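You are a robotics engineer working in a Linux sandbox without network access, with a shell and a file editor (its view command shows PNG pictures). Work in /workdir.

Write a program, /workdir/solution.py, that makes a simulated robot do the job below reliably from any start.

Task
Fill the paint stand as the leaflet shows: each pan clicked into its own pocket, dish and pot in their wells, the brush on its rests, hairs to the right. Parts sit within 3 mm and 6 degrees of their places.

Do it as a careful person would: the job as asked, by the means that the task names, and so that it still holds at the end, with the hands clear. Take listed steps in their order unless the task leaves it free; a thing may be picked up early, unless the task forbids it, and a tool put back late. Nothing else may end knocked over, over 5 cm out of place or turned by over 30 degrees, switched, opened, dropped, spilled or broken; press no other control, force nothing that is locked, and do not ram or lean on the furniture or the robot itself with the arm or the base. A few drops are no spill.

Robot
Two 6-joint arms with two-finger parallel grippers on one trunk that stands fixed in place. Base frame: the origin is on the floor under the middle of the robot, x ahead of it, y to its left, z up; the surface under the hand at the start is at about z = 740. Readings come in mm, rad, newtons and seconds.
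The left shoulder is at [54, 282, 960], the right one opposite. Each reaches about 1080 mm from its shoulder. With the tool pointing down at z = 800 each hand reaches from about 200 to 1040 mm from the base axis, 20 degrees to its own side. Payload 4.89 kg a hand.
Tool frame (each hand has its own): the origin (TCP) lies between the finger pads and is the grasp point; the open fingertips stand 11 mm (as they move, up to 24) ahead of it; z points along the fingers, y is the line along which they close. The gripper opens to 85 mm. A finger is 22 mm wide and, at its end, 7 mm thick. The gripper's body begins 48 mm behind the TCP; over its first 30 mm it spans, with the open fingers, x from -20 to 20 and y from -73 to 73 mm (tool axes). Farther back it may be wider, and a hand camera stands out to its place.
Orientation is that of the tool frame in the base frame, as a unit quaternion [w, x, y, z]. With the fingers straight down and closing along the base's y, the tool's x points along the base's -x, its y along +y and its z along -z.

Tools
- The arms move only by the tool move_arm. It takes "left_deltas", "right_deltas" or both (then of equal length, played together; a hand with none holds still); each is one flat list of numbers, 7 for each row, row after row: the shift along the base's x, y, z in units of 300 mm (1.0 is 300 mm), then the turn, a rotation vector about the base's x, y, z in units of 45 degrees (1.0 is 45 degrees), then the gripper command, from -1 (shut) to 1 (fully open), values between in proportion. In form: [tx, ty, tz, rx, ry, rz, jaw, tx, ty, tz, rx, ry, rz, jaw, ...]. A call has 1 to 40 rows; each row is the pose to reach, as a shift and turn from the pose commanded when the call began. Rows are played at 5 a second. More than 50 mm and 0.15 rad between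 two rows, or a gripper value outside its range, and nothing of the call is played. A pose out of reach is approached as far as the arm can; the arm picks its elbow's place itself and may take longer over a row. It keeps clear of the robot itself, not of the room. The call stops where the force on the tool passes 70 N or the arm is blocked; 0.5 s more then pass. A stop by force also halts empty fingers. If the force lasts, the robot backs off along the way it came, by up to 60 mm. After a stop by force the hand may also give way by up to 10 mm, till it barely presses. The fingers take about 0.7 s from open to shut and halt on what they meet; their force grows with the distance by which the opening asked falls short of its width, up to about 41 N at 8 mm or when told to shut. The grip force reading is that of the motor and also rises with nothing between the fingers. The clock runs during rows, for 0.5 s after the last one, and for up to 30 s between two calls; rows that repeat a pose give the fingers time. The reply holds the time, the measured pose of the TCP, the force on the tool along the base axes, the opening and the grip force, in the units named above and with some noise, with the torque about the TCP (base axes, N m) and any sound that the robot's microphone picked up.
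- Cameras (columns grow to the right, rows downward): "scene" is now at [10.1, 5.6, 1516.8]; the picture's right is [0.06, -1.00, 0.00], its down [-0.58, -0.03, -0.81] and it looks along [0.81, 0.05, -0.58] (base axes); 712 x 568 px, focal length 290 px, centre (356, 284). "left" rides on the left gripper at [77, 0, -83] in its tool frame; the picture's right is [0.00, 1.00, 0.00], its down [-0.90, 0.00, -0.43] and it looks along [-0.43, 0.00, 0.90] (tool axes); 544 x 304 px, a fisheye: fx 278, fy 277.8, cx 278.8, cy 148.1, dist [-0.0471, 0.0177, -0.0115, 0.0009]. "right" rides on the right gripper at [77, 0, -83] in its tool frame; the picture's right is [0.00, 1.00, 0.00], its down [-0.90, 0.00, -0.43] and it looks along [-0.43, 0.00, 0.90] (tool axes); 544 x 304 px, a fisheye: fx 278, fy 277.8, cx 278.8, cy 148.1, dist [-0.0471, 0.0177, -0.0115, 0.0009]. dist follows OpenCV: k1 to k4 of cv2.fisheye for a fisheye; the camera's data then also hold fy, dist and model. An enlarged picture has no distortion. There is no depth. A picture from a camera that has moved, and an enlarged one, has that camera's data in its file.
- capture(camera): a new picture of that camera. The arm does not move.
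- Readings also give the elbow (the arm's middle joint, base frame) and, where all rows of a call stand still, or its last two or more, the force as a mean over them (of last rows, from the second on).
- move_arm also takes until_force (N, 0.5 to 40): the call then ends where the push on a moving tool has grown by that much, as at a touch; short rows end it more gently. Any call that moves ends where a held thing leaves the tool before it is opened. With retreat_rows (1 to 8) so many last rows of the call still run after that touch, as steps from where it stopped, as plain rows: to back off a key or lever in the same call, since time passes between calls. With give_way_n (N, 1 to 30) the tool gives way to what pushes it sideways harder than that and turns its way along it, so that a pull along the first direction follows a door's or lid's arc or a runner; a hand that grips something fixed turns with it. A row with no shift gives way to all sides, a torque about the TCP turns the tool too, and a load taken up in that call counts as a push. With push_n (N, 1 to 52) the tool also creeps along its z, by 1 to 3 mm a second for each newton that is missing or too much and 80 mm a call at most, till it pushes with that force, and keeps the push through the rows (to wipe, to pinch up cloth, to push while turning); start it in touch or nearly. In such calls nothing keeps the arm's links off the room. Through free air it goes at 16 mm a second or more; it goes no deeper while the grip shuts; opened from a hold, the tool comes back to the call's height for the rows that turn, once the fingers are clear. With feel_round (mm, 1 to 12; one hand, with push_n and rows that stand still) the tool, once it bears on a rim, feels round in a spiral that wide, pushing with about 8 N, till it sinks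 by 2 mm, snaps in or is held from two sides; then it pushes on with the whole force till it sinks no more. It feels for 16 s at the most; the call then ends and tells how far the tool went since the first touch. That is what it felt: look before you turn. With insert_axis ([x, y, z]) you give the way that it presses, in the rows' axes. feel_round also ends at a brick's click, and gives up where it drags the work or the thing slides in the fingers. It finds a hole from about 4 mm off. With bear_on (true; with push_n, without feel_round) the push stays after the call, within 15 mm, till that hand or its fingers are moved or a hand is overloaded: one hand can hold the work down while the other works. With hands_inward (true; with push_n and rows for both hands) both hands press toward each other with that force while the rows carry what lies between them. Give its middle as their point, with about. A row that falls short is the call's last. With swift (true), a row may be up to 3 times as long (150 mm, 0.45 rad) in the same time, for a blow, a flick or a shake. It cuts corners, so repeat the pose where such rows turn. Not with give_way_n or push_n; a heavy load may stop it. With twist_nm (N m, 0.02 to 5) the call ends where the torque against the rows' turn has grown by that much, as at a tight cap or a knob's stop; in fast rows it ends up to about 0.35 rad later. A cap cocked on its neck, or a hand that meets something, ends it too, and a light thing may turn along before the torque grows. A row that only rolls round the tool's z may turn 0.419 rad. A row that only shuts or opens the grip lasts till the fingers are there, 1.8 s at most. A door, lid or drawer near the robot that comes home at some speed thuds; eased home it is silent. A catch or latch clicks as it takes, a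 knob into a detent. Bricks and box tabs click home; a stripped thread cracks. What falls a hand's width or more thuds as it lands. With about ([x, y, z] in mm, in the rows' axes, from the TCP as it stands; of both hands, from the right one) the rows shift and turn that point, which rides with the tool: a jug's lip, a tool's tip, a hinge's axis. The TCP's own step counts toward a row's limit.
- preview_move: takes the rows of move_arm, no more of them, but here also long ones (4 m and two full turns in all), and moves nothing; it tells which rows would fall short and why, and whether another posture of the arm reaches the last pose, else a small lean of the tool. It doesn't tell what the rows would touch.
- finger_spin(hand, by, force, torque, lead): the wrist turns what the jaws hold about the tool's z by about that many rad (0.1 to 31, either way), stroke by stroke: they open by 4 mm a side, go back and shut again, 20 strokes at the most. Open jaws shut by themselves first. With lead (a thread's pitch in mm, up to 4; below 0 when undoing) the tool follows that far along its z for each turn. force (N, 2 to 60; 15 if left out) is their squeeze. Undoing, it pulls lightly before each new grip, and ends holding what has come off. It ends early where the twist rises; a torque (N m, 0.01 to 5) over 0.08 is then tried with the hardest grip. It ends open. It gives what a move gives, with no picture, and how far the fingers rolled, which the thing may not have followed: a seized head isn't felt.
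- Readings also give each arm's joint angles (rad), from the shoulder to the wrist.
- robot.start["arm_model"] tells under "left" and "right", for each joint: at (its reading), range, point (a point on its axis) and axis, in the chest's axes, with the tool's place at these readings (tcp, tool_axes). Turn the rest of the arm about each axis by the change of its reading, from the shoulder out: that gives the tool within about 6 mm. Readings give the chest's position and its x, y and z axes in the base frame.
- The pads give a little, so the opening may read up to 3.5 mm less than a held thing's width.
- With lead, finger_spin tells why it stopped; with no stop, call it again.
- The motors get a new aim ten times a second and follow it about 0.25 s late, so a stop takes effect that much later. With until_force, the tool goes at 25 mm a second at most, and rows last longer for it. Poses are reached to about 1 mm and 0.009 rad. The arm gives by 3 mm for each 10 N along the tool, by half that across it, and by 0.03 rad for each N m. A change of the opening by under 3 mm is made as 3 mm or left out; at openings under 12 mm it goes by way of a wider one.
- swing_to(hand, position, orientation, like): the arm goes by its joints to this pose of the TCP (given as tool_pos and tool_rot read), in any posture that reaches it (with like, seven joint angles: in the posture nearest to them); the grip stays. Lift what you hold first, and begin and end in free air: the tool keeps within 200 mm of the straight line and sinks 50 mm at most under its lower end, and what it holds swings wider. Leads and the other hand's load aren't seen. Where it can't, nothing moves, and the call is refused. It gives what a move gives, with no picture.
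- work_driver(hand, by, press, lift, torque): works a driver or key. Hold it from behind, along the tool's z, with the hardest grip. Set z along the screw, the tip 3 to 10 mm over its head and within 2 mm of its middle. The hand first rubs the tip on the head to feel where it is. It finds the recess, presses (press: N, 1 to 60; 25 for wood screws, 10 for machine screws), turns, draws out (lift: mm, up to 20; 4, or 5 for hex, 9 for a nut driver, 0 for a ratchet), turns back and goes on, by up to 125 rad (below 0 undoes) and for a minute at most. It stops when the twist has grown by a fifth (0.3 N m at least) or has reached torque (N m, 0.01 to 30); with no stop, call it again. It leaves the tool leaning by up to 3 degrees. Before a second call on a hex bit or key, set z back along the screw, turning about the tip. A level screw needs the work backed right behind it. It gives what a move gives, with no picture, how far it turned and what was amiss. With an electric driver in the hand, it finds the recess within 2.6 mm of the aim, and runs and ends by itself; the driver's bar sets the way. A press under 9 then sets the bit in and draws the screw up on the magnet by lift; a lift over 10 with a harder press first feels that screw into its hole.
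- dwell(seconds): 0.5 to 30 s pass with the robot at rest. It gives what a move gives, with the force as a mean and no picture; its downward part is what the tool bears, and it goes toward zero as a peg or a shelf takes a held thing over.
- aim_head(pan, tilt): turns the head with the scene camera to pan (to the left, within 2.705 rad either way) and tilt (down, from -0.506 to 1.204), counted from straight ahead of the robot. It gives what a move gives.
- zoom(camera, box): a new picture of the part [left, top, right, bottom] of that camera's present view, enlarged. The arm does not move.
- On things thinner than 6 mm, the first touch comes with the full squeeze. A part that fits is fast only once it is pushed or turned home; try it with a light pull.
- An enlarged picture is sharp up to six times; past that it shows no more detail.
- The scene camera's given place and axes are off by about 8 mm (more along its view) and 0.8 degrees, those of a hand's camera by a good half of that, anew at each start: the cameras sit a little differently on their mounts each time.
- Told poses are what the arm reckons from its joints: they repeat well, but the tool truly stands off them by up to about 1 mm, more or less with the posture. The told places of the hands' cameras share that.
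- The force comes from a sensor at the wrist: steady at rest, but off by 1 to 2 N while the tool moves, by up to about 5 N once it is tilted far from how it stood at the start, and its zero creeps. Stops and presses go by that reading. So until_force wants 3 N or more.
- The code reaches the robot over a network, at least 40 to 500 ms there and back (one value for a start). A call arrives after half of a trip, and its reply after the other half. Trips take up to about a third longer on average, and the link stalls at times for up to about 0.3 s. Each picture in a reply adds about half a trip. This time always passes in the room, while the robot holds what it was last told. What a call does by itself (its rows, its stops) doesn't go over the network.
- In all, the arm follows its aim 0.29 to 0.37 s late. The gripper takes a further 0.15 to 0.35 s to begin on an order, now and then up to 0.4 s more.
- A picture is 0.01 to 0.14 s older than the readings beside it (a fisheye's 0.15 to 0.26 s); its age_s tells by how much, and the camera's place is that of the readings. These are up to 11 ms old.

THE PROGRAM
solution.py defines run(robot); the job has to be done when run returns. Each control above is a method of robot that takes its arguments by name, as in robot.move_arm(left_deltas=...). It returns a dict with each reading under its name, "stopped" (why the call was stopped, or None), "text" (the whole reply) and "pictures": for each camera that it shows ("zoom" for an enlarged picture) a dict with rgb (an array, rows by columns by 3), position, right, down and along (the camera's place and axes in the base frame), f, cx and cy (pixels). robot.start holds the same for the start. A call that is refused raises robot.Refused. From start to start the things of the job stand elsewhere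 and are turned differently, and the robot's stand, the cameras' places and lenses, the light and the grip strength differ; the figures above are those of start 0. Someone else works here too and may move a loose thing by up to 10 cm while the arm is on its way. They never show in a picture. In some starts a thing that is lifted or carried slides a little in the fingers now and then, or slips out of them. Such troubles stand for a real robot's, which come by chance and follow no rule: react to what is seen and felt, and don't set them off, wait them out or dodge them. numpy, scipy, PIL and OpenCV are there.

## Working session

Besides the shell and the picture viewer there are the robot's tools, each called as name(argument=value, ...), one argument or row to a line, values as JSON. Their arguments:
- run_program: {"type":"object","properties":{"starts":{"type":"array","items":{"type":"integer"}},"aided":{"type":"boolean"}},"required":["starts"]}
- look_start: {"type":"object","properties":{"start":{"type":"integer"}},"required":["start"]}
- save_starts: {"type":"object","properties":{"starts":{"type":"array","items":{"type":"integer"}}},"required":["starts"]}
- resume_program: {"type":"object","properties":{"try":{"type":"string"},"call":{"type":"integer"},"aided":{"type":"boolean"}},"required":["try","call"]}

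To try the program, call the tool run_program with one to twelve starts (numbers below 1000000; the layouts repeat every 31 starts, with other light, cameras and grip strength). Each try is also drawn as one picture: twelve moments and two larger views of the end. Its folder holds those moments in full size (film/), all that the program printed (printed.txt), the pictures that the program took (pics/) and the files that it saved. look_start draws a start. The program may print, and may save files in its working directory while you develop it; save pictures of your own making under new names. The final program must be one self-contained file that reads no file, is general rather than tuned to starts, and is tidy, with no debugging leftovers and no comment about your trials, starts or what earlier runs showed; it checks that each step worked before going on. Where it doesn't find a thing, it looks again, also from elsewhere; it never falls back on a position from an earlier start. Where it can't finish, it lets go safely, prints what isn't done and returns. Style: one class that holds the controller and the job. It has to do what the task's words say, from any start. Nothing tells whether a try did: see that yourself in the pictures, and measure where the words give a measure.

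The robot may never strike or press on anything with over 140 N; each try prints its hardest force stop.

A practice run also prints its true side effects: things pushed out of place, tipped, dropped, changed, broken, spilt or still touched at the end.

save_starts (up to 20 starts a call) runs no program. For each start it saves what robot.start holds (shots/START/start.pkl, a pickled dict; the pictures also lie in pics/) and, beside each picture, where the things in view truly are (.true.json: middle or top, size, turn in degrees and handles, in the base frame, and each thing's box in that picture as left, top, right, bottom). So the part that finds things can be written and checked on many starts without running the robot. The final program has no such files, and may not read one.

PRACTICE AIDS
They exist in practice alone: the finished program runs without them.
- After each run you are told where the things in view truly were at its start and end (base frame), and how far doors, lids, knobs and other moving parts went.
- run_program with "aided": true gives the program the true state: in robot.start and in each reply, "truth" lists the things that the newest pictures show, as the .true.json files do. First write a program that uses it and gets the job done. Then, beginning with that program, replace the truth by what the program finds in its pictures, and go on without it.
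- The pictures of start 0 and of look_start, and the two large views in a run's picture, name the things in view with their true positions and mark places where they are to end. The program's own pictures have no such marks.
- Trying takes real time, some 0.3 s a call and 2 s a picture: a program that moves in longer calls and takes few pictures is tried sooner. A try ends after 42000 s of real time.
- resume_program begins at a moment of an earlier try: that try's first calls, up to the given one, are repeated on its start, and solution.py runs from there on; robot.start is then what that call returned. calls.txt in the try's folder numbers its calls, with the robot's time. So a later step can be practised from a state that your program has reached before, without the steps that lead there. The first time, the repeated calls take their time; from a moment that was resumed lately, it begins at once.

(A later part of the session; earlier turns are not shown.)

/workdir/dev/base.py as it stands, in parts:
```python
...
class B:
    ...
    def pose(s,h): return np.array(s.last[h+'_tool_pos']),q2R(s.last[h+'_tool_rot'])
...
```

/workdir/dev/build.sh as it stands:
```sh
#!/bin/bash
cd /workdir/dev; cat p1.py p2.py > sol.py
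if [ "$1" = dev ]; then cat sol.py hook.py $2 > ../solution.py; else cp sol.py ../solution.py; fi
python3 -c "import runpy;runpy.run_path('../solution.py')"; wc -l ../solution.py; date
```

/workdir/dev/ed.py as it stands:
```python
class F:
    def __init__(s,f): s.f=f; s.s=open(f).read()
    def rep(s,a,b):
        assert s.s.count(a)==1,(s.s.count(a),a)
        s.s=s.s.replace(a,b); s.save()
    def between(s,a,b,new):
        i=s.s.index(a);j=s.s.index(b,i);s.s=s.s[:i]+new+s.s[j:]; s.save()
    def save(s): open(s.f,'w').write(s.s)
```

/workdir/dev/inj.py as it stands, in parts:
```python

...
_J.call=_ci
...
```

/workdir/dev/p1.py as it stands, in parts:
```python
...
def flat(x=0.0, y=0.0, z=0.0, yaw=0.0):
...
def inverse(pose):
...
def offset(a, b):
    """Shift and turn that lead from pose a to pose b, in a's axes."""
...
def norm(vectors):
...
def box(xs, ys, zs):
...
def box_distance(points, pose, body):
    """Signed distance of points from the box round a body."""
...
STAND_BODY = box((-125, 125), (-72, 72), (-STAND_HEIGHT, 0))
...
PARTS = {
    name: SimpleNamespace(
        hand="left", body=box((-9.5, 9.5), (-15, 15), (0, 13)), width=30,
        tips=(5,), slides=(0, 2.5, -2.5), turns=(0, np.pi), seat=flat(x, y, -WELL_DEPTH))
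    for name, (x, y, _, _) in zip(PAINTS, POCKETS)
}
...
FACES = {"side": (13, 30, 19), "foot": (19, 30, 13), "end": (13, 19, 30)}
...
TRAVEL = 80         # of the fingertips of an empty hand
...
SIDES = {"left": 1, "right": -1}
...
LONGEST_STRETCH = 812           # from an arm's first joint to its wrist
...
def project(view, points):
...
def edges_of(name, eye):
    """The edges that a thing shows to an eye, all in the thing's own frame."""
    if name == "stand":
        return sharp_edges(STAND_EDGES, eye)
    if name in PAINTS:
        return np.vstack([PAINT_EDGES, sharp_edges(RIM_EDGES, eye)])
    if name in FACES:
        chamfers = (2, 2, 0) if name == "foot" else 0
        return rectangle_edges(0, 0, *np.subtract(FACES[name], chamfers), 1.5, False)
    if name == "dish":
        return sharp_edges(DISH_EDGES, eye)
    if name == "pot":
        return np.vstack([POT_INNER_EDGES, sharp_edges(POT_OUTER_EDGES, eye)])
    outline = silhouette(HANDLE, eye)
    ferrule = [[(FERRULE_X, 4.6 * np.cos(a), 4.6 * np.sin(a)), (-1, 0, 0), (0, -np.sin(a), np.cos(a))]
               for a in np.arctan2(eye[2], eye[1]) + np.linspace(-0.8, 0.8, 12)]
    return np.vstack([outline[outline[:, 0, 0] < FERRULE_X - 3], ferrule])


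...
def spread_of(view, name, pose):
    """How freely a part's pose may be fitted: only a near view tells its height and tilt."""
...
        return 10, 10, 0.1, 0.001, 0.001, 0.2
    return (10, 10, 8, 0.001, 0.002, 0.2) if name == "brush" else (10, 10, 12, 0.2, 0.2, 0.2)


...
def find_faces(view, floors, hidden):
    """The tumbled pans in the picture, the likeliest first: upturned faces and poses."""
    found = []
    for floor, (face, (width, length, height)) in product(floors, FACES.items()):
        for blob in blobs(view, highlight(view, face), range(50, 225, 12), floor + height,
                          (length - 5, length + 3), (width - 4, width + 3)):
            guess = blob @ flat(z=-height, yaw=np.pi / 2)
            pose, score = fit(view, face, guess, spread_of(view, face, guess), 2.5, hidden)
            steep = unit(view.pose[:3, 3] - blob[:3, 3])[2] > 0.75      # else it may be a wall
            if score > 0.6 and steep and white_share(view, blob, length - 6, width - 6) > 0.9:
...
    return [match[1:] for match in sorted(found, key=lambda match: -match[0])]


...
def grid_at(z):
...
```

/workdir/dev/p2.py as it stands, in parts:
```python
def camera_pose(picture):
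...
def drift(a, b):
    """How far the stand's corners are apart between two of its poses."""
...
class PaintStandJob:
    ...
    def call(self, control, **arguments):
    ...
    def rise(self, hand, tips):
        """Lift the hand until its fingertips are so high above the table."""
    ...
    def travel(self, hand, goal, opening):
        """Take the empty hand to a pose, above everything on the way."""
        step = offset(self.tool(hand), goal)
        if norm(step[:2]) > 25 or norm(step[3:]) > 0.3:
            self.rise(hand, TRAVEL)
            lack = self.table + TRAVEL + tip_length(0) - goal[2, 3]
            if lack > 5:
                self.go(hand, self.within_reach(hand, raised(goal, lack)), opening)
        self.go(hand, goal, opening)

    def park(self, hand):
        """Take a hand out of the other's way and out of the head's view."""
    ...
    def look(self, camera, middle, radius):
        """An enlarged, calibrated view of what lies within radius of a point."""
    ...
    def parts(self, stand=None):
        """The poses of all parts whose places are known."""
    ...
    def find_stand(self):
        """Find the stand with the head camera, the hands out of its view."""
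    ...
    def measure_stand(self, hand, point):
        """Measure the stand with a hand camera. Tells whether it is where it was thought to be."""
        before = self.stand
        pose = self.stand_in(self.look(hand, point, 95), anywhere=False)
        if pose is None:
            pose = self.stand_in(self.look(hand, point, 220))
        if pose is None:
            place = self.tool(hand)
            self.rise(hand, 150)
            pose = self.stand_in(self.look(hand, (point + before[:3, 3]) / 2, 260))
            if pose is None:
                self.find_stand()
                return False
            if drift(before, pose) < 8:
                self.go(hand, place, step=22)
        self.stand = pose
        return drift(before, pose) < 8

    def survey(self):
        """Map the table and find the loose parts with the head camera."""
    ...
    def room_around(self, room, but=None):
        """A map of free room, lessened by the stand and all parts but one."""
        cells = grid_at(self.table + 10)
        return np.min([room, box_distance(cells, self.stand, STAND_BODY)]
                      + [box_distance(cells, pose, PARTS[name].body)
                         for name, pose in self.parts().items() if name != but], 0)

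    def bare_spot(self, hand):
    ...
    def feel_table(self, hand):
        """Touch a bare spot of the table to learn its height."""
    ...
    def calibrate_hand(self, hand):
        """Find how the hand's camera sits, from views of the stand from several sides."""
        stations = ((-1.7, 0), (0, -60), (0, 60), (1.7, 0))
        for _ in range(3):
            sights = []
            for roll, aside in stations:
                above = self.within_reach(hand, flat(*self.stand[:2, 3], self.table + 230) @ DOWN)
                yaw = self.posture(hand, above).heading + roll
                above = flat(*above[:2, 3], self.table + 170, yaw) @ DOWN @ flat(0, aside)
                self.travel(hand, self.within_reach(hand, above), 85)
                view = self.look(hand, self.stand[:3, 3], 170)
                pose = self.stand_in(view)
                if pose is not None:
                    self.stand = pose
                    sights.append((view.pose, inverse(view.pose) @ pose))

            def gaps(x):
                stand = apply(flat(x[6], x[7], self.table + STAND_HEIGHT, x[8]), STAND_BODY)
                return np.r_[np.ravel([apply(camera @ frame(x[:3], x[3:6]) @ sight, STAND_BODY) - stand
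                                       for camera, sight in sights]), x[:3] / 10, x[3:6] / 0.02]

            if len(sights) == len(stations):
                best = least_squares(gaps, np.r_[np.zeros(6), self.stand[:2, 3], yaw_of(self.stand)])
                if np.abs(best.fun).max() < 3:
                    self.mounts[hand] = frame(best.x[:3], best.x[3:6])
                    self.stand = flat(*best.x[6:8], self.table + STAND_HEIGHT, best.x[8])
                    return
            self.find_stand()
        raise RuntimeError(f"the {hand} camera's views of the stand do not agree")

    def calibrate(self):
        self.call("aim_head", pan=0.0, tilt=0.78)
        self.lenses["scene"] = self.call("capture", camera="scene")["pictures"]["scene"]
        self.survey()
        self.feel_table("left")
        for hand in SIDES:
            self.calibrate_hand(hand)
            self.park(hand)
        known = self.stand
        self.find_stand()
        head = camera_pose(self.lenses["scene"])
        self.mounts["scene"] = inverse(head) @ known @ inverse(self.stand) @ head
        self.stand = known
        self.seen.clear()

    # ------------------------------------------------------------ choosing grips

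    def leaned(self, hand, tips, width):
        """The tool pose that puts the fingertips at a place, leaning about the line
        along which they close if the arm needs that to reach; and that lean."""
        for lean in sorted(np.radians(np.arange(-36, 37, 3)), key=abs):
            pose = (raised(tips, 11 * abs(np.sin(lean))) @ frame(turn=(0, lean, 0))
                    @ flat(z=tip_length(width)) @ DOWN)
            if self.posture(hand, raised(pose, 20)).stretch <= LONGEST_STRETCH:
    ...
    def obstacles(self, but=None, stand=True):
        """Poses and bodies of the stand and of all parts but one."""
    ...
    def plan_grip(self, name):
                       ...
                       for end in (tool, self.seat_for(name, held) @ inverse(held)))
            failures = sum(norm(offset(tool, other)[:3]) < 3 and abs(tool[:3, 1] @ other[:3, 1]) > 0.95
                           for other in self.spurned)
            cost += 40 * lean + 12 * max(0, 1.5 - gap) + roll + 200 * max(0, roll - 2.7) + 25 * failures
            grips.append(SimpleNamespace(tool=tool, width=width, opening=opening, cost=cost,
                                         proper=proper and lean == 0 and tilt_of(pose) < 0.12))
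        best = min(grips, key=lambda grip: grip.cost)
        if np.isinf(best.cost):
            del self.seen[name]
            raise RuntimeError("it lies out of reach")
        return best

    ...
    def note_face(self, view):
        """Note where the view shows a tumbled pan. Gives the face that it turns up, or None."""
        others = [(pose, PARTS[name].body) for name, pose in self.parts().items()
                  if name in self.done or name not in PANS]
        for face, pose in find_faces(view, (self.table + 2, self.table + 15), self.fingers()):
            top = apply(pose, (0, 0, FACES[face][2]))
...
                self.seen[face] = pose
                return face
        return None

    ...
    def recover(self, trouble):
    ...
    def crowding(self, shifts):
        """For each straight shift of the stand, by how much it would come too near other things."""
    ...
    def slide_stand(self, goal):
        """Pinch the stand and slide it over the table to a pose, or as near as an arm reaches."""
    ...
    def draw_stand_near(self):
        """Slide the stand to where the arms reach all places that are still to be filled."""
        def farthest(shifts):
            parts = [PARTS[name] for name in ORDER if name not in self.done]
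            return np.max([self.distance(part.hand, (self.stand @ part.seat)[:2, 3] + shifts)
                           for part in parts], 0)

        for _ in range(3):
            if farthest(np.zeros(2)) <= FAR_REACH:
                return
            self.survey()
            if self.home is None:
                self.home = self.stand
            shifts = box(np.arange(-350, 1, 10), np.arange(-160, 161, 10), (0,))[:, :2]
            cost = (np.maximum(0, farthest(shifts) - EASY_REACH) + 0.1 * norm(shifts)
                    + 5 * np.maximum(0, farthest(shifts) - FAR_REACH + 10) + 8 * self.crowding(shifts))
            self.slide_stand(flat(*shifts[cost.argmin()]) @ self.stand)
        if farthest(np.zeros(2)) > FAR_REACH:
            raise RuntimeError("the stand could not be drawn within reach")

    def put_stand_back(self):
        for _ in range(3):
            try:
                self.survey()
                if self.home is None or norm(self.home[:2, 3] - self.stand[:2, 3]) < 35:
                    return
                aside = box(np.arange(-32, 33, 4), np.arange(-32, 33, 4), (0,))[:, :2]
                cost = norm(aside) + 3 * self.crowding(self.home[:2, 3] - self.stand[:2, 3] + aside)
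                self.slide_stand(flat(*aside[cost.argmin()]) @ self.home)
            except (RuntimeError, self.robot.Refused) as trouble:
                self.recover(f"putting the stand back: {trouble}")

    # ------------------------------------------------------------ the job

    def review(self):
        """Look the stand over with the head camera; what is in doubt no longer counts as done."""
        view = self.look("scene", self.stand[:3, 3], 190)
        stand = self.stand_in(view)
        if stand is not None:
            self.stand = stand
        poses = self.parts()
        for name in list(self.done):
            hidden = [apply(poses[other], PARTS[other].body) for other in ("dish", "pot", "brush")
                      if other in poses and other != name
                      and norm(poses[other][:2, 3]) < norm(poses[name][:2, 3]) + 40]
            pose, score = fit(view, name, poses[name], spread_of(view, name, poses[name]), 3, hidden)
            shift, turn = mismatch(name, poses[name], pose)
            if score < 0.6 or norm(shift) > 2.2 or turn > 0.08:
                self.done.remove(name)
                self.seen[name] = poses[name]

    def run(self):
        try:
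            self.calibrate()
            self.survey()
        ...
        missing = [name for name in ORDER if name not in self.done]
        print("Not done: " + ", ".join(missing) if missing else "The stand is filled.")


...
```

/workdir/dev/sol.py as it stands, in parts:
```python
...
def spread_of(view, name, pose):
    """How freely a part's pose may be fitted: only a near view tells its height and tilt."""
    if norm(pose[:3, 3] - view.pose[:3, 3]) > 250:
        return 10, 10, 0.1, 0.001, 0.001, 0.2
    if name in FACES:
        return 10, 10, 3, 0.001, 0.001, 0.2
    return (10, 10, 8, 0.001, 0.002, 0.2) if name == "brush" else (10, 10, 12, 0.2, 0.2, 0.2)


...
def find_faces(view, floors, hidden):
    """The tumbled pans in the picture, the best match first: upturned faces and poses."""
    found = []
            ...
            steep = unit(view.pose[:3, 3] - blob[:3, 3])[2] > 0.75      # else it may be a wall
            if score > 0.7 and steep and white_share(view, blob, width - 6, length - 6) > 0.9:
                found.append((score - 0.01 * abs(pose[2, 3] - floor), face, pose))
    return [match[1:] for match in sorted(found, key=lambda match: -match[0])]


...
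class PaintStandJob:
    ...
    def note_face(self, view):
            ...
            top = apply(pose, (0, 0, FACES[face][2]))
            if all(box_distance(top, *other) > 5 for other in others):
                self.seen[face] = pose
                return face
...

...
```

View /workdir/dev/a.png

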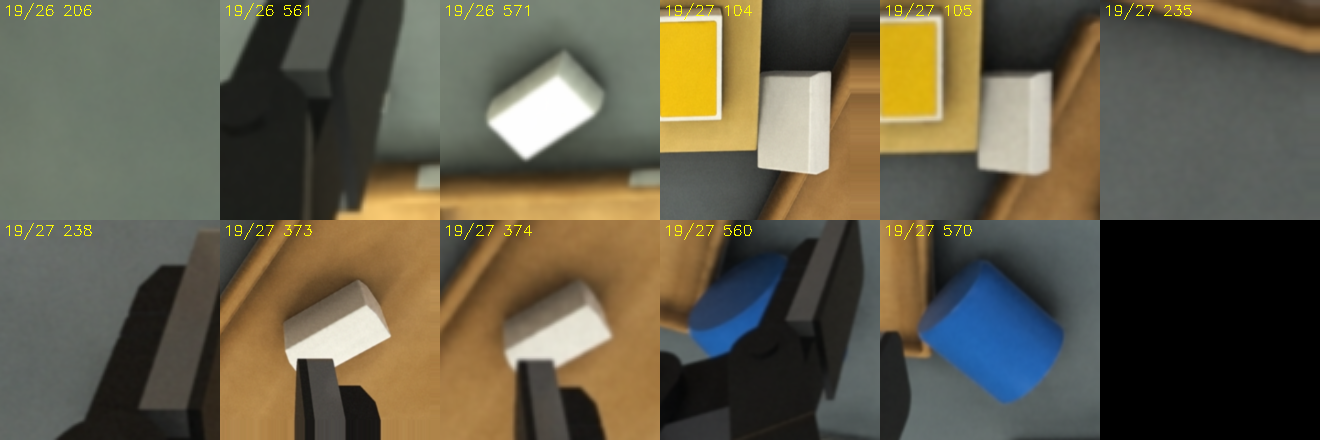

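```bash
cd /workdir/dev && python3 - <<'E'
from ed import F
f=F('p1.py')
if "return 10, 10, 3, 0.001" in f.s:
    f.rep("""    if name in FACES:
        return 10, 10, 3, 0.001, 0.001, 0.2
""","")
    f.rep("    if norm(pose[:3, 3] - view.pose[:3, 3]) > 250:\n","    if name in FACES or norm(pose[:3, 3] - view.pose[:3, 3]) > 250:\n")
    f.rep("found.append((score - 0.01 * abs(pose[2, 3] - floor), face, pose))","found.append((score - norm(project(view, blob[:3, 3]) / view.centre - 1), face, pose))")
    f.rep("the best match first: upturned faces","the likeliest first: upturned faces")
    f.rep("if score > 0.7 and steep","if score > 0.6 and steep")
    f=F('p2.py')
    f.rep("""            if all(box_distance(top, *other) > 5 for other in others):
""","""            beside = box_distance((*top[:2], self.table + 8), self.stand, STAND_BODY)
            supported = beside < 2 if pose[2, 3] > self.table + 8 else beside > 0
            if supported and all(box_distance(top, *other) > 5 for other in others):
""")
    f.rep("""            raise RuntimeError("it lies out of reach")
        return best""","""            del self.seen[name]
            raise RuntimeError("it lies out of reach")
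        return best""")
E
python3 t18.py | cut -c1-200; ./build.sh dev inj.py
```

```text
19/26 (590, 280, 750) 185:foot[146,-155,5] 188:foot[151,-161,-8] 190:foot[151,-161,-8] 200:foot[151,-161,-8] 202:foot[142,-161,5] 206:- 208:end[127,-177,5] 210:foot[151,-161,-8] 213:foot[151,-162,-8] 
19/26 (696, 223, 747) 560:side[-108,56,-5] 561:side[-108,56,-5] 571:side[-107,56,-5] 573:side[-116,56,8] 575:foot[2,3,8] 577:foot[-2,-1,-5]
19/27 (765, 119, 750) 104:foot[-4,2,5] 105:foot[0,8,-8] 115:foot[-1,8,-8] 117:foot[-6,6,5] 119:end[-3,32,5] 121:- 123:- 125:foot[-2,1,5]
19/27 (923, 118, 747) 235:foot[-91,-28,-5] 238:foot[-96,-31,8] 248:foot[-91,-28,-5] 250:foot[-91,-28,-5] 252:- 258:foot[-91,-28,-5]
19/27 (850, 169, 753) 373:foot[-18,-79,-11] 374:side[-1,1,-11] 384:side[-4,-2,2] 386:foot[-18,-79,-11] 388:side[0,-1,-11] 390:- 392:- 394:foot[-18,-79,-11]
19/27 (945, -194, 763) 560:- 570:- 572:- 574:- 580:foot[-113,284,-21] 584:side[-198,331,-8]
18/23 (590, 279, 750) 127:side[0,0,-8] 128:side[-6,0,5] 138:side[1,0,-8] 140:side[0,0,-8]
18/24 (743, 226, 748) 331:- 332:foot[0,-2,-6] 337:foot[1,5,7] 339:foot[0,-1,-6] 341:foot[1,8,7]
18/24 (780, 181, 767) 1031:end[2,-2,-12] 1032:end[2,-2,-12] 1035:end[2,0,-12]
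1465 ../solution.py
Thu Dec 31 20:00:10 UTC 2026
```

```bash
cd /workdir/dev && python3 - <<'E'
from ed import F
f=F('p2.py')
f.between("    def put_stand_back(self):","    # ------------------------------------------------------------ the job",'''    def stand_is_home(self):
        return self.home is None or norm(self.home[:2, 3] - self.stand[:2, 3]) < 35

    def put_stand_back(self):
        """Slide the stand back to where it stood, or just beside what is in the way there."""
        aside = box(np.arange(-32, 33, 4), np.arange(-32, 33, 4), (0,))[:, :2]
        for _ in range(4):
            try:
                self.survey()
                if self.stand_is_home():
                    return
                cost = norm(aside) + 3 * self.crowding(self.home[:2, 3] - self.stand[:2, 3] + aside)
                self.slide_stand(flat(*aside[cost.argmin()]) @ self.home)
            except (RuntimeError, self.robot.Refused) as trouble:
                self.recover(f"putting the stand back: {trouble}")

''')
f.rep('''        print("Not done: "''','''        if not self.stand_is_home():
            missing.append("putting the stand back")
        print("Not done: "''')
f.rep("""            self.rise(hand, TRAVEL)
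        self.survey()
""","""            self.rise(hand, TRAVEL)
""")
f.rep("""            self.slide_stand(flat(*shifts[cost.argmin()]) @ self.stand)
""","""            self.slide_stand(flat(*shifts[cost.argmin()]) @ self.stand)
            self.survey()
""")
f.rep("""        cells = grid_at(self.table + 10)
        return np.min([room, box_distance(cells, self.stand, STAND_BODY)]
                      + [box_distance(cells, pose, PARTS[name].body)
                         for name, pose in self.parts().items() if name != but], 0)
""","""        cells = grid_at(self.table + 10)
        return np.min([room] + [box_distance(cells, *thing) for thing in self.obstacles(but)], 0)
""")
E
./build.sh dev inj.py; awk 'length>104{print FILENAME": "FNR": "length}' p1.py p2.py | tr '\n' ' '; python3 - <<'E'
import ast,re
s=open('/workdir/dev/sol.py').read();t=ast.parse(s)
names=[n.name for n in ast.walk(t) if isinstance(n,ast.FunctionDef)]+[x.id for n in t.body if isinstance(n,ast.Assign) for x in ast.walk(n.targets[0]) if isinstance(x,ast.Name)]
print('\nunused',[n for n in names if len(re.findall(r'\b'+n+r'\b',s))<2])
E
```

```text
1469 ../solution.py
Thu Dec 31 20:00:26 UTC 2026
p1.py: 341: 108 p2.py: 734: 105 
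unused ['__init__']
```

run_program(
  starts=[26,29,30],
)

```text
start 26: the program ran to its end; ended at 993 s after 608 calls; force stops 0; side effects: none; picture: runs/020_start26/film.png
truly, at the start (base frame, mm): wooden paint stand middle [867.0, 58.0, 754.0], turned -13.0 degrees; enamel mixing dish middle [866.0, -245.0, 753.0], turned -76.0 degrees; enamel water pot middle [888.0, -342.0, 770.0], turned -80.0 degrees; red mop brush middle [766.0, -314.0, 759.0], turned -80.0 degrees; yellow paint pan middle [838.0, 232.0, 750.0], turned -87.0 degrees; orange paint pan middle [767.0, 327.0, 750.0], turned 119.0 degrees; red paint pan middle [901.0, 294.0, 750.0], turned -84.0 degrees; pink paint pan middle [772.0, 228.0, 750.0], turned -85.0 degrees; green paint pan middle [833.0, 372.0, 750.0], turned -170.0 degrees; blue paint pan middle [886.0, 224.0, 750.0], turned -119.0 degrees; purple paint pan middle [816.0, 285.0, 750.0], turned -175.0 degrees; brown paint pan middle [921.0, 345.0, 750.0], turned 54.0 degrees; paint pan tray middle [835.0, 290.0, 746.0], turned -87.0 degrees; yellow t-shirt middle [829.0, 612.0, 778.0], its own corners (two of the hem, then the upper outer ends) [[772.0, 616.0, 745.0], [810.0, 610.0, 745.0], [854.0, 516.0, 745.0], [782.0, 691.0, 745.0]], the middle of its top edge [924.0, 605.0, 745.0], 20% lying open; plywood shirt bin middle [830.0, 605.0, 765.0], turned -90.0 degrees; water pot tray middle [840.0, -300.0, 750.0], turned -80.0 degrees
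truly, at the end (base frame, mm): wooden paint stand middle [871.0, 57.0, 754.0], turned -13.0 degrees; enamel mixing dish middle [904.0, 67.0, 761.0], turned -13.0 degrees; enamel water pot middle [971.0, 69.0, 778.0], turned -53.0 degrees; red mop brush middle [859.0, 3.0, 767.0], turned -13.0 degrees; yellow paint pan middle [779.0, 123.0, 759.0], turned -13.0 degrees; orange paint pan middle [805.0, 117.0, 759.0], turned 167.0 degrees; red paint pan middle [830.0, 111.0, 759.0], turned 167.0 degrees; pink paint pan middle [855.0, 105.0, 759.0], turned -13.0 degrees; green paint pan middle [767.0, 70.0, 759.0], turned 167.0 degrees; blue paint pan middle [793.0, 64.0, 759.0], turned 167.0 degrees; purple paint pan middle [818.0, 58.0, 759.0], turned 167.0 degrees; brown paint pan middle [843.0, 52.0, 759.0], turned -13.0 degrees; yellow t-shirt middle [829.0, 612.0, 778.0], its own corners (two of the hem, then the upper outer ends) [[772.0, 616.0, 745.0], [810.0, 610.0, 745.0], [854.0, 516.0, 745.0], [782.0, 691.0, 745.0]], the middle of its top edge [924.0, 605.0, 745.0], 20% lying open; water pot tray middle [840.0, -300.0, 750.0], turned -80.0 degrees; paint pan tray middle [835.0, 290.0, 746.0], turned -87.0 degrees; plywood shirt bin middle [830.0, 605.0, 765.0], turned -90.0 degrees

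start 29: the program ran to its end; ended at 1052 s after 615 calls; force stops 0; side effects: none; picture: runs/020_start29/film.png
truly, at the start (base frame, mm): wooden paint stand middle [873.0, 82.0, 754.0], turned -12.0 degrees; enamel mixing dish middle [882.0, -164.0, 753.0], turned -105.0 degrees; enamel water pot middle [855.0, -260.0, 770.0], turned -109.0 degrees; red mop brush middle [762.0, -177.0, 759.0], turned -109.0 degrees; yellow paint pan middle [839.0, 247.0, 750.0], turned 144.0 degrees; orange paint pan middle [758.0, 383.0, 750.0], turned 109.0 degrees; red paint pan middle [931.0, 331.0, 750.0], turned -180.0 degrees; pink paint pan middle [751.0, 239.0, 750.0], turned 75.0 degrees; green paint pan middle [839.0, 364.0, 750.0], turned -160.0 degrees; blue paint pan middle [910.0, 263.0, 750.0], turned -87.0 degrees; purple paint pan middle [814.0, 305.0, 750.0], turned -68.0 degrees; brown paint pan middle [913.0, 378.0, 750.0], turned -97.0 degrees; paint pan tray middle [846.0, 323.0, 746.0], turned -92.0 degrees; water pot tray middle [833.0, -200.0, 750.0], turned -109.0 degrees
truly, at the end (base frame, mm): wooden paint stand middle [874.0, 80.0, 754.0], turned -12.0 degrees; enamel mixing dish middle [907.0, 90.0, 761.0], turned -12.0 degrees; enamel water pot middle [972.0, 94.0, 778.0], turned -91.0 degrees; red mop brush middle [864.0, 25.0, 767.0], turned -12.0 degrees; yellow paint pan middle [781.0, 143.0, 759.0], turned 168.0 degrees; orange paint pan middle [806.0, 138.0, 759.0], turned 168.0 degrees; red paint pan middle [832.0, 133.0, 759.0], turned 168.0 degrees; pink paint pan middle [857.0, 127.0, 759.0], turned -12.0 degrees; green paint pan middle [770.0, 90.0, 759.0], turned 168.0 degrees; blue paint pan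 middle [795.0, 85.0, 759.0], turned -12.0 degrees; purple paint pan middle [821.0, 80.0, 759.0], turned -11.0 degrees; brown paint pan middle [846.0, 74.0, 759.0], turned 168.0 degrees; paint pan tray middle [846.0, 323.0, 746.0], turned -92.0 degrees

start 30: the program ran to its end; ended at 787 s after 476 calls; force stops 0; side effects: none; picture: runs/020_start30/film.png
truly, at the start (base frame, mm): wooden paint stand middle [878.0, 57.0, 754.0], turned 36.0 degrees; enamel mixing dish middle [860.0, -212.0, 753.0], turned -87.0 degrees; enamel water pot middle [863.0, -312.0, 770.0], turned -91.0 degrees; red mop brush middle [749.0, -260.0, 759.0], turned -91.0 degrees; yellow paint pan middle [862.0, 262.0, 750.0], turned -33.0 degrees; orange paint pan middle [772.0, 385.0, 750.0], turned -85.0 degrees; red paint pan middle [905.0, 330.0, 750.0], turned -86.0 degrees; pink paint pan middle [799.0, 263.0, 750.0], turned -2.0 degrees; green paint pan middle [820.0, 392.0, 750.0], turned 133.0 degrees; blue paint pan middle [908.0, 242.0, 750.0], turned -94.0 degrees; purple paint pan middle [796.0, 312.0, 750.0], turned -12.0 degrees; brown paint pan middle [930.0, 375.0, 750.0], turned 73.0 degrees; paint pan tray middle [839.0, 328.0, 746.0], turned -89.0 degrees; water pot tray middle [824.0, -261.0, 750.0], turned -91.0 degrees; yellow t-shirt middle [829.0, 662.0, 778.0], its own corners (two of the hem, then the upper outer ends) [[772.0, 666.0, 745.0], [810.0, 660.0, 745.0], [854.0, 566.0, 745.0], [782.0, 741.0, 745.0]], the middle of its top edge [924.0, 655.0, 745.0], 20% lying open; plywood shirt bin middle [830.0, 655.0, 765.0], turned -90.0 degrees
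truly, at the end (base frame, mm): wooden paint stand middle [877.0, 56.0, 754.0], turned 36.0 degrees; enamel mixing dish middle [891.0, 87.0, 761.0], turned -144.0 degrees; enamel water pot middle [933.0, 139.0, 778.0], turned -34.0 degrees; red mop brush middle [910.0, 11.0, 767.0], turned 36.0 degrees; yellow paint pan middle [768.0, 29.0, 759.0], turned 36.0 degrees; orange paint pan middle [789.0, 44.0, 759.0], turned -145.0 degrees; red paint pan middle [810.0, 60.0, 759.0], turned 36.0 degrees; pink paint pan middle [831.0, 75.0, 759.0], turned 36.0 degrees; green paint pan middle [799.0, -14.0, 759.0], turned -144.0 degrees; blue paint pan middle [820.0, 1.0, 759.0], turned -144.0 degrees; purple paint pan middle [841.0, 16.0, 759.0], turned 36.0 degrees; brown paint pan middle [862.0, 31.0, 759.0], turned 36.0 degrees; paint pan tray middle [839.0, 328.0, 746.0], turned -89.0 degrees; water pot tray middle [825.0, -275.0, 750.0], turned -91.0 degrees
```

```bash
cd /workdir/dev && cat > sm2.sh <<'E'
#!/bin/bash
./sm.sh "$@" | sed 's/it slipped out of the fingers/slip/; s/  TROUBLE //; s/ pan:/:/; s/the fingers //; s/ *\.*< roll_over True/roll/' | tr -d "'" | tr '\n' '|' | sed 's/|==/\n==/g'
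E
chmod +x sm2.sh; ./sm2.sh 20
```

```text
== 020_start26|clicks [40, 40, 30, 30, 30, 30, 30, 40] feel 0 aside [(green, #282), (side, #340), (blue, #386), (brown, #464)] search [(red, #177), (pot, #533)] slides 2|#102 orange: slip|  .< sits False SITS orange pan [ 8.53 16.62  4.82] 9.8|  red pan score 0.00 #136|#136 red: it is gone|#151 red: slip|#176 red: slip|roll|roll|#326 blue: slip|roll|#363 blue: slip|#377 blue: met something|#428 purple: slip|#530 pot: slip|  The stand is filled.|  review  n 11
== 020_start29|clicks [30, 30, 30, 30, 30, 40, 40, 40] feel 0 aside [(yellow, #87), (orange, #145), (side, #215), (pink, #304)] search [(red, #246)] slides 3|#52 yellow: the stand has moved|#105 yellow: slip|#163 orange: slip|#202 red: slip|roll|#237 red: slip|roll|#321 pink: slip|roll|#403 blue: slip|#469 brown: slip|#510 dish: slip|#562 brush: slip|  The stand is filled.|  review  n 11
== 020_start30|clicks [30, 40, 30, 30, 40, 30, 40, 30] feel 0 aside [(orange, #112), (brown, #289)] search [(pot, #386)] slides 2|#103 orange: slip|  blue pan score 0.00 #226|#226 blue: it is gone|#334 dish: slip|#345 dish: missed it|#383 pot: slip|#424 brush: slip|  The stand is filled.|  review  n 11|
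```

```bash
cd /workdir/dev; sed -n '338,342p' p1.py; sed -n '732,736p' p2.py; sed -n '30,58p' p2.py; sed -n '/def insert/,/def sink/p' p2.py | head -5; grep -n "#" sol.py | grep -v -- "-----" | cut -c1-150
```

```text
        edges = edges_of(name, eye)
        if held_by is not None:     # what the pads press on sinks into them
            x, y, _ = apply(inverse(held_by) @ pose, edges[:, 0]).T
            edges = edges[(abs(x) > 15) | (abs(y - offset(held_by, pose)[1]) < PARTS[name].width / 2 - 0.7)]
        layers = [(image, edges)] + ([(white, seated_edges(whites, eye))] if whites else [])
                hold = inverse(self.stand) @ tool
                ends = [self.posture(hand, stand @ hold) for stand in (self.stand, goal)]
                cost = (300 * lean + max(0, ends[1].stretch - LONGEST_STRETCH) + 0.1 * norm(place[:2, 3])
                        + 0.1 * max(end.stretch for end in ends) + max(abs(end.roll) for end in ends))
                holds.append((cost, hand, hold, width))


class PaintStandJob:
    """The robot's controller and the job. A step that fails raises RuntimeError."""

    def __init__(self, robot):
        self.robot = robot
        self.readings = dict(robot.start)
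        self.aim = {hand: self.tool(hand)[:3, 3] for hand in SIDES}
        self.opening = {hand: 85 for hand in SIDES}
        self.shoulder = {hand: np.add(robot.start["chest position"],
                                      robot.start["arm_model"][hand]["point"][0]
                                      @ np.array(robot.start["chest axes"])) for hand in SIDES}
        self.lenses = dict(robot.start["pictures"])
        self.brackets = {hand: inverse(self.tool(hand)) @ camera_pose(self.lenses[hand])
                         for hand in SIDES}
        self.mounts = {}        # how each calibrated camera sits, against its given place
        self.table = 740.0
        self.bare = None        # map of the bare table, the stand counted as bare
        self.stand = None
        self.home = None        # where the stand stood before it was drawn near
        self.seen = {}          # last known poses of the loose parts
        self.done = []
        self.held = None        # pose of the held part in the tool frame
        self.holding = None
        self.current = None     # the part that is being worked on
        self.spurned = []       # grips on it that have failed
        self.searches = 0       # how often it had to be searched for
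        self.clicked = set()
    def insert(self, name):
        """Line the held part up over its place by sight, lower it in and let go."""
        part = PARTS[name]
        hand = part.hand
        seat = inverse(self.stand) @ self.seat_for(name, self.held)
86:# The stand's frame: origin in the middle of its top face, x to the leaflet's right.
96:# The paints in the leaflet's order, with their colour as a share of white.
104:# A part's frame has its origin in the middle of its foot (the brush's: on its axis),
105:# and the fingers close along its y. tips and slides say how far above the origin and
106:# along x the fingertips may hold it; turns are those that leave it looking the same.
129:# A tumbled pan is a nameless white block, called after the face that it turns up.
139:# Where the fingers can hold the stand: the fingertips' place in its frame, the width
140:# between them, and the part that has to be in for it.
147:TRAY_RIM = 13       # heights above the table
149:TRAVEL = 80         # of the fingertips of an empty hand
152:ROLLING_LEAN = np.radians(66)   # let go at this lean, a pan falls on its next face
155:LONGEST_STRETCH = 812           # from an arm's first joint to its wrist
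156:EASY_REACH, FAR_REACH = 835, 895    # of an upright hand, from the arm's first axis
225:# An edge point is three vectors: its place, the way to the bright side, and its tangent.
335:    pose, bloom = guess, 0.0        # blur moves all edges alike toward their dark side
339:        if held_by is not None:     # what the pads press on sinks into them
445:            steep = unit(view.pose[:3, 3] - blob[:3, 3])[2] > 0.75      # else it may be a wall
467:# The part of the table that is mapped: x and y of a grid's cells.
577:        self.mounts = {}        # how each calibrated camera sits, against its given place
579:        self.bare = None        # map of the bare table, the stand counted as bare
581:        self.home = None        # where the stand stood before it was drawn near
582:        self.seen = {}          # last known poses of the loose parts
584:        self.held = None        # pose of the held part in the tool frame
586:        self.current = None     # the part that is being worked on
587:        self.spurned = []       # grips on it that have failed
588:        self.searches = 0       # how often it had to be searched for
644:        # Rows count from the commanded pose, which the readings show only within their play.
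725:            half[1] = min(half[1], 25)      # its enlargements are square anyway
765:            if score > 0.89:        # less would let a pose pass that is one pocket off
1045:        # A brush that lies aslant looks higher than it is.
1075:            # The height in the hand is known better than one picture tells it.
1113:            room = np.where(away < 60, rim_distance(room), room)        # in its tray will do, too
1124:            cost += 500 * (norm(GRID - spot) < 45)      # something is in the way here
1163:            # Where the fingertips meet the stand first, the part sinks the rest by itself.
```

```bash
cd /workdir/dev && python3 - <<'E'
from ed import F
f=F('p1.py')
f.rep("""            edges = edges[(abs(x) > 15) | (abs(y - offset(held_by, pose)[1]) < PARTS[name].width / 2 - 0.7)]
""","""            y = y - offset(held_by, pose)[1]
            edges = edges[(abs(x) > 15) | (abs(y) < PARTS[name].width / 2 - 0.7)]
""")
f=F('p2.py')
f.rep("""                cost = (300 * lean + max(0, ends[1].stretch - LONGEST_STRETCH) + 0.1 * norm(place[:2, 3])
                        + 0.1 * max(end.stretch for end in ends) + max(abs(end.roll) for end in ends))
""","""                cost = (300 * lean + max(0, ends[1].stretch - LONGEST_STRETCH)
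                        + 0.1 * norm(place[:2, 3]) + 0.1 * max(end.stretch for end in ends)
                        + max(abs(end.roll) for end in ends))
""")
f.rep("""        stations = ((-1.7, 0), (0, -60), (0, 60), (1.7, 0))
""","""        self.mounts.pop(hand, None)
        stations = ((-1.7, 0), (0, -60), (0, 60), (1.7, 0))
""")
f.between("    def calibrate(self):","    # ------------------------------------------------------------ choosing grips",'''    def calibrate_cameras(self):
        """Calibrate the hands' cameras on the stand, and the head's camera on their result."""
        before = self.stand
        for hand in SIDES:
            self.calibrate_hand(hand)
            self.park(hand)
        known = self.stand
        self.find_stand()
        if drift(before, self.stand) > 12:
            raise RuntimeError("the stand has moved")
        head = camera_pose(self.lenses["scene"])
        self.mounts["scene"] = inverse(head) @ known @ inverse(self.stand) @ head
        self.stand = known
        self.seen.clear()

    def calibrate(self):
        self.call("aim_head", pan=0.0, tilt=0.78)
        self.lenses["scene"] = self.call("capture", camera="scene")["pictures"]["scene"]
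        for _ in range(3):
            try:
                self.survey()
                self.feel_table("left")
                self.calibrate_cameras()
                return
            except self.troubles as trouble:
                self.recover(f"calibrating: {trouble}")
        raise RuntimeError("the cameras could not be calibrated")

''')
f.s=f.s.replace("except (RuntimeError, self.robot.Refused) as","except self.troubles as");f.save()
f.rep("        self.readings = dict(robot.start)\n","        self.troubles = (RuntimeError, ValueError, robot.Refused)\n        self.readings = dict(robot.start)\n")
f.rep("""        view = self.look("scene", self.stand[:3, 3], 190)
""","""        self.find_stand()
        view = self.look("scene", self.stand[:3, 3], 190)
""")
E
./build.sh; grep -c "dev" ../solution.py
```

```text
1387 ../solution.py
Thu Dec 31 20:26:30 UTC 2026
0
```

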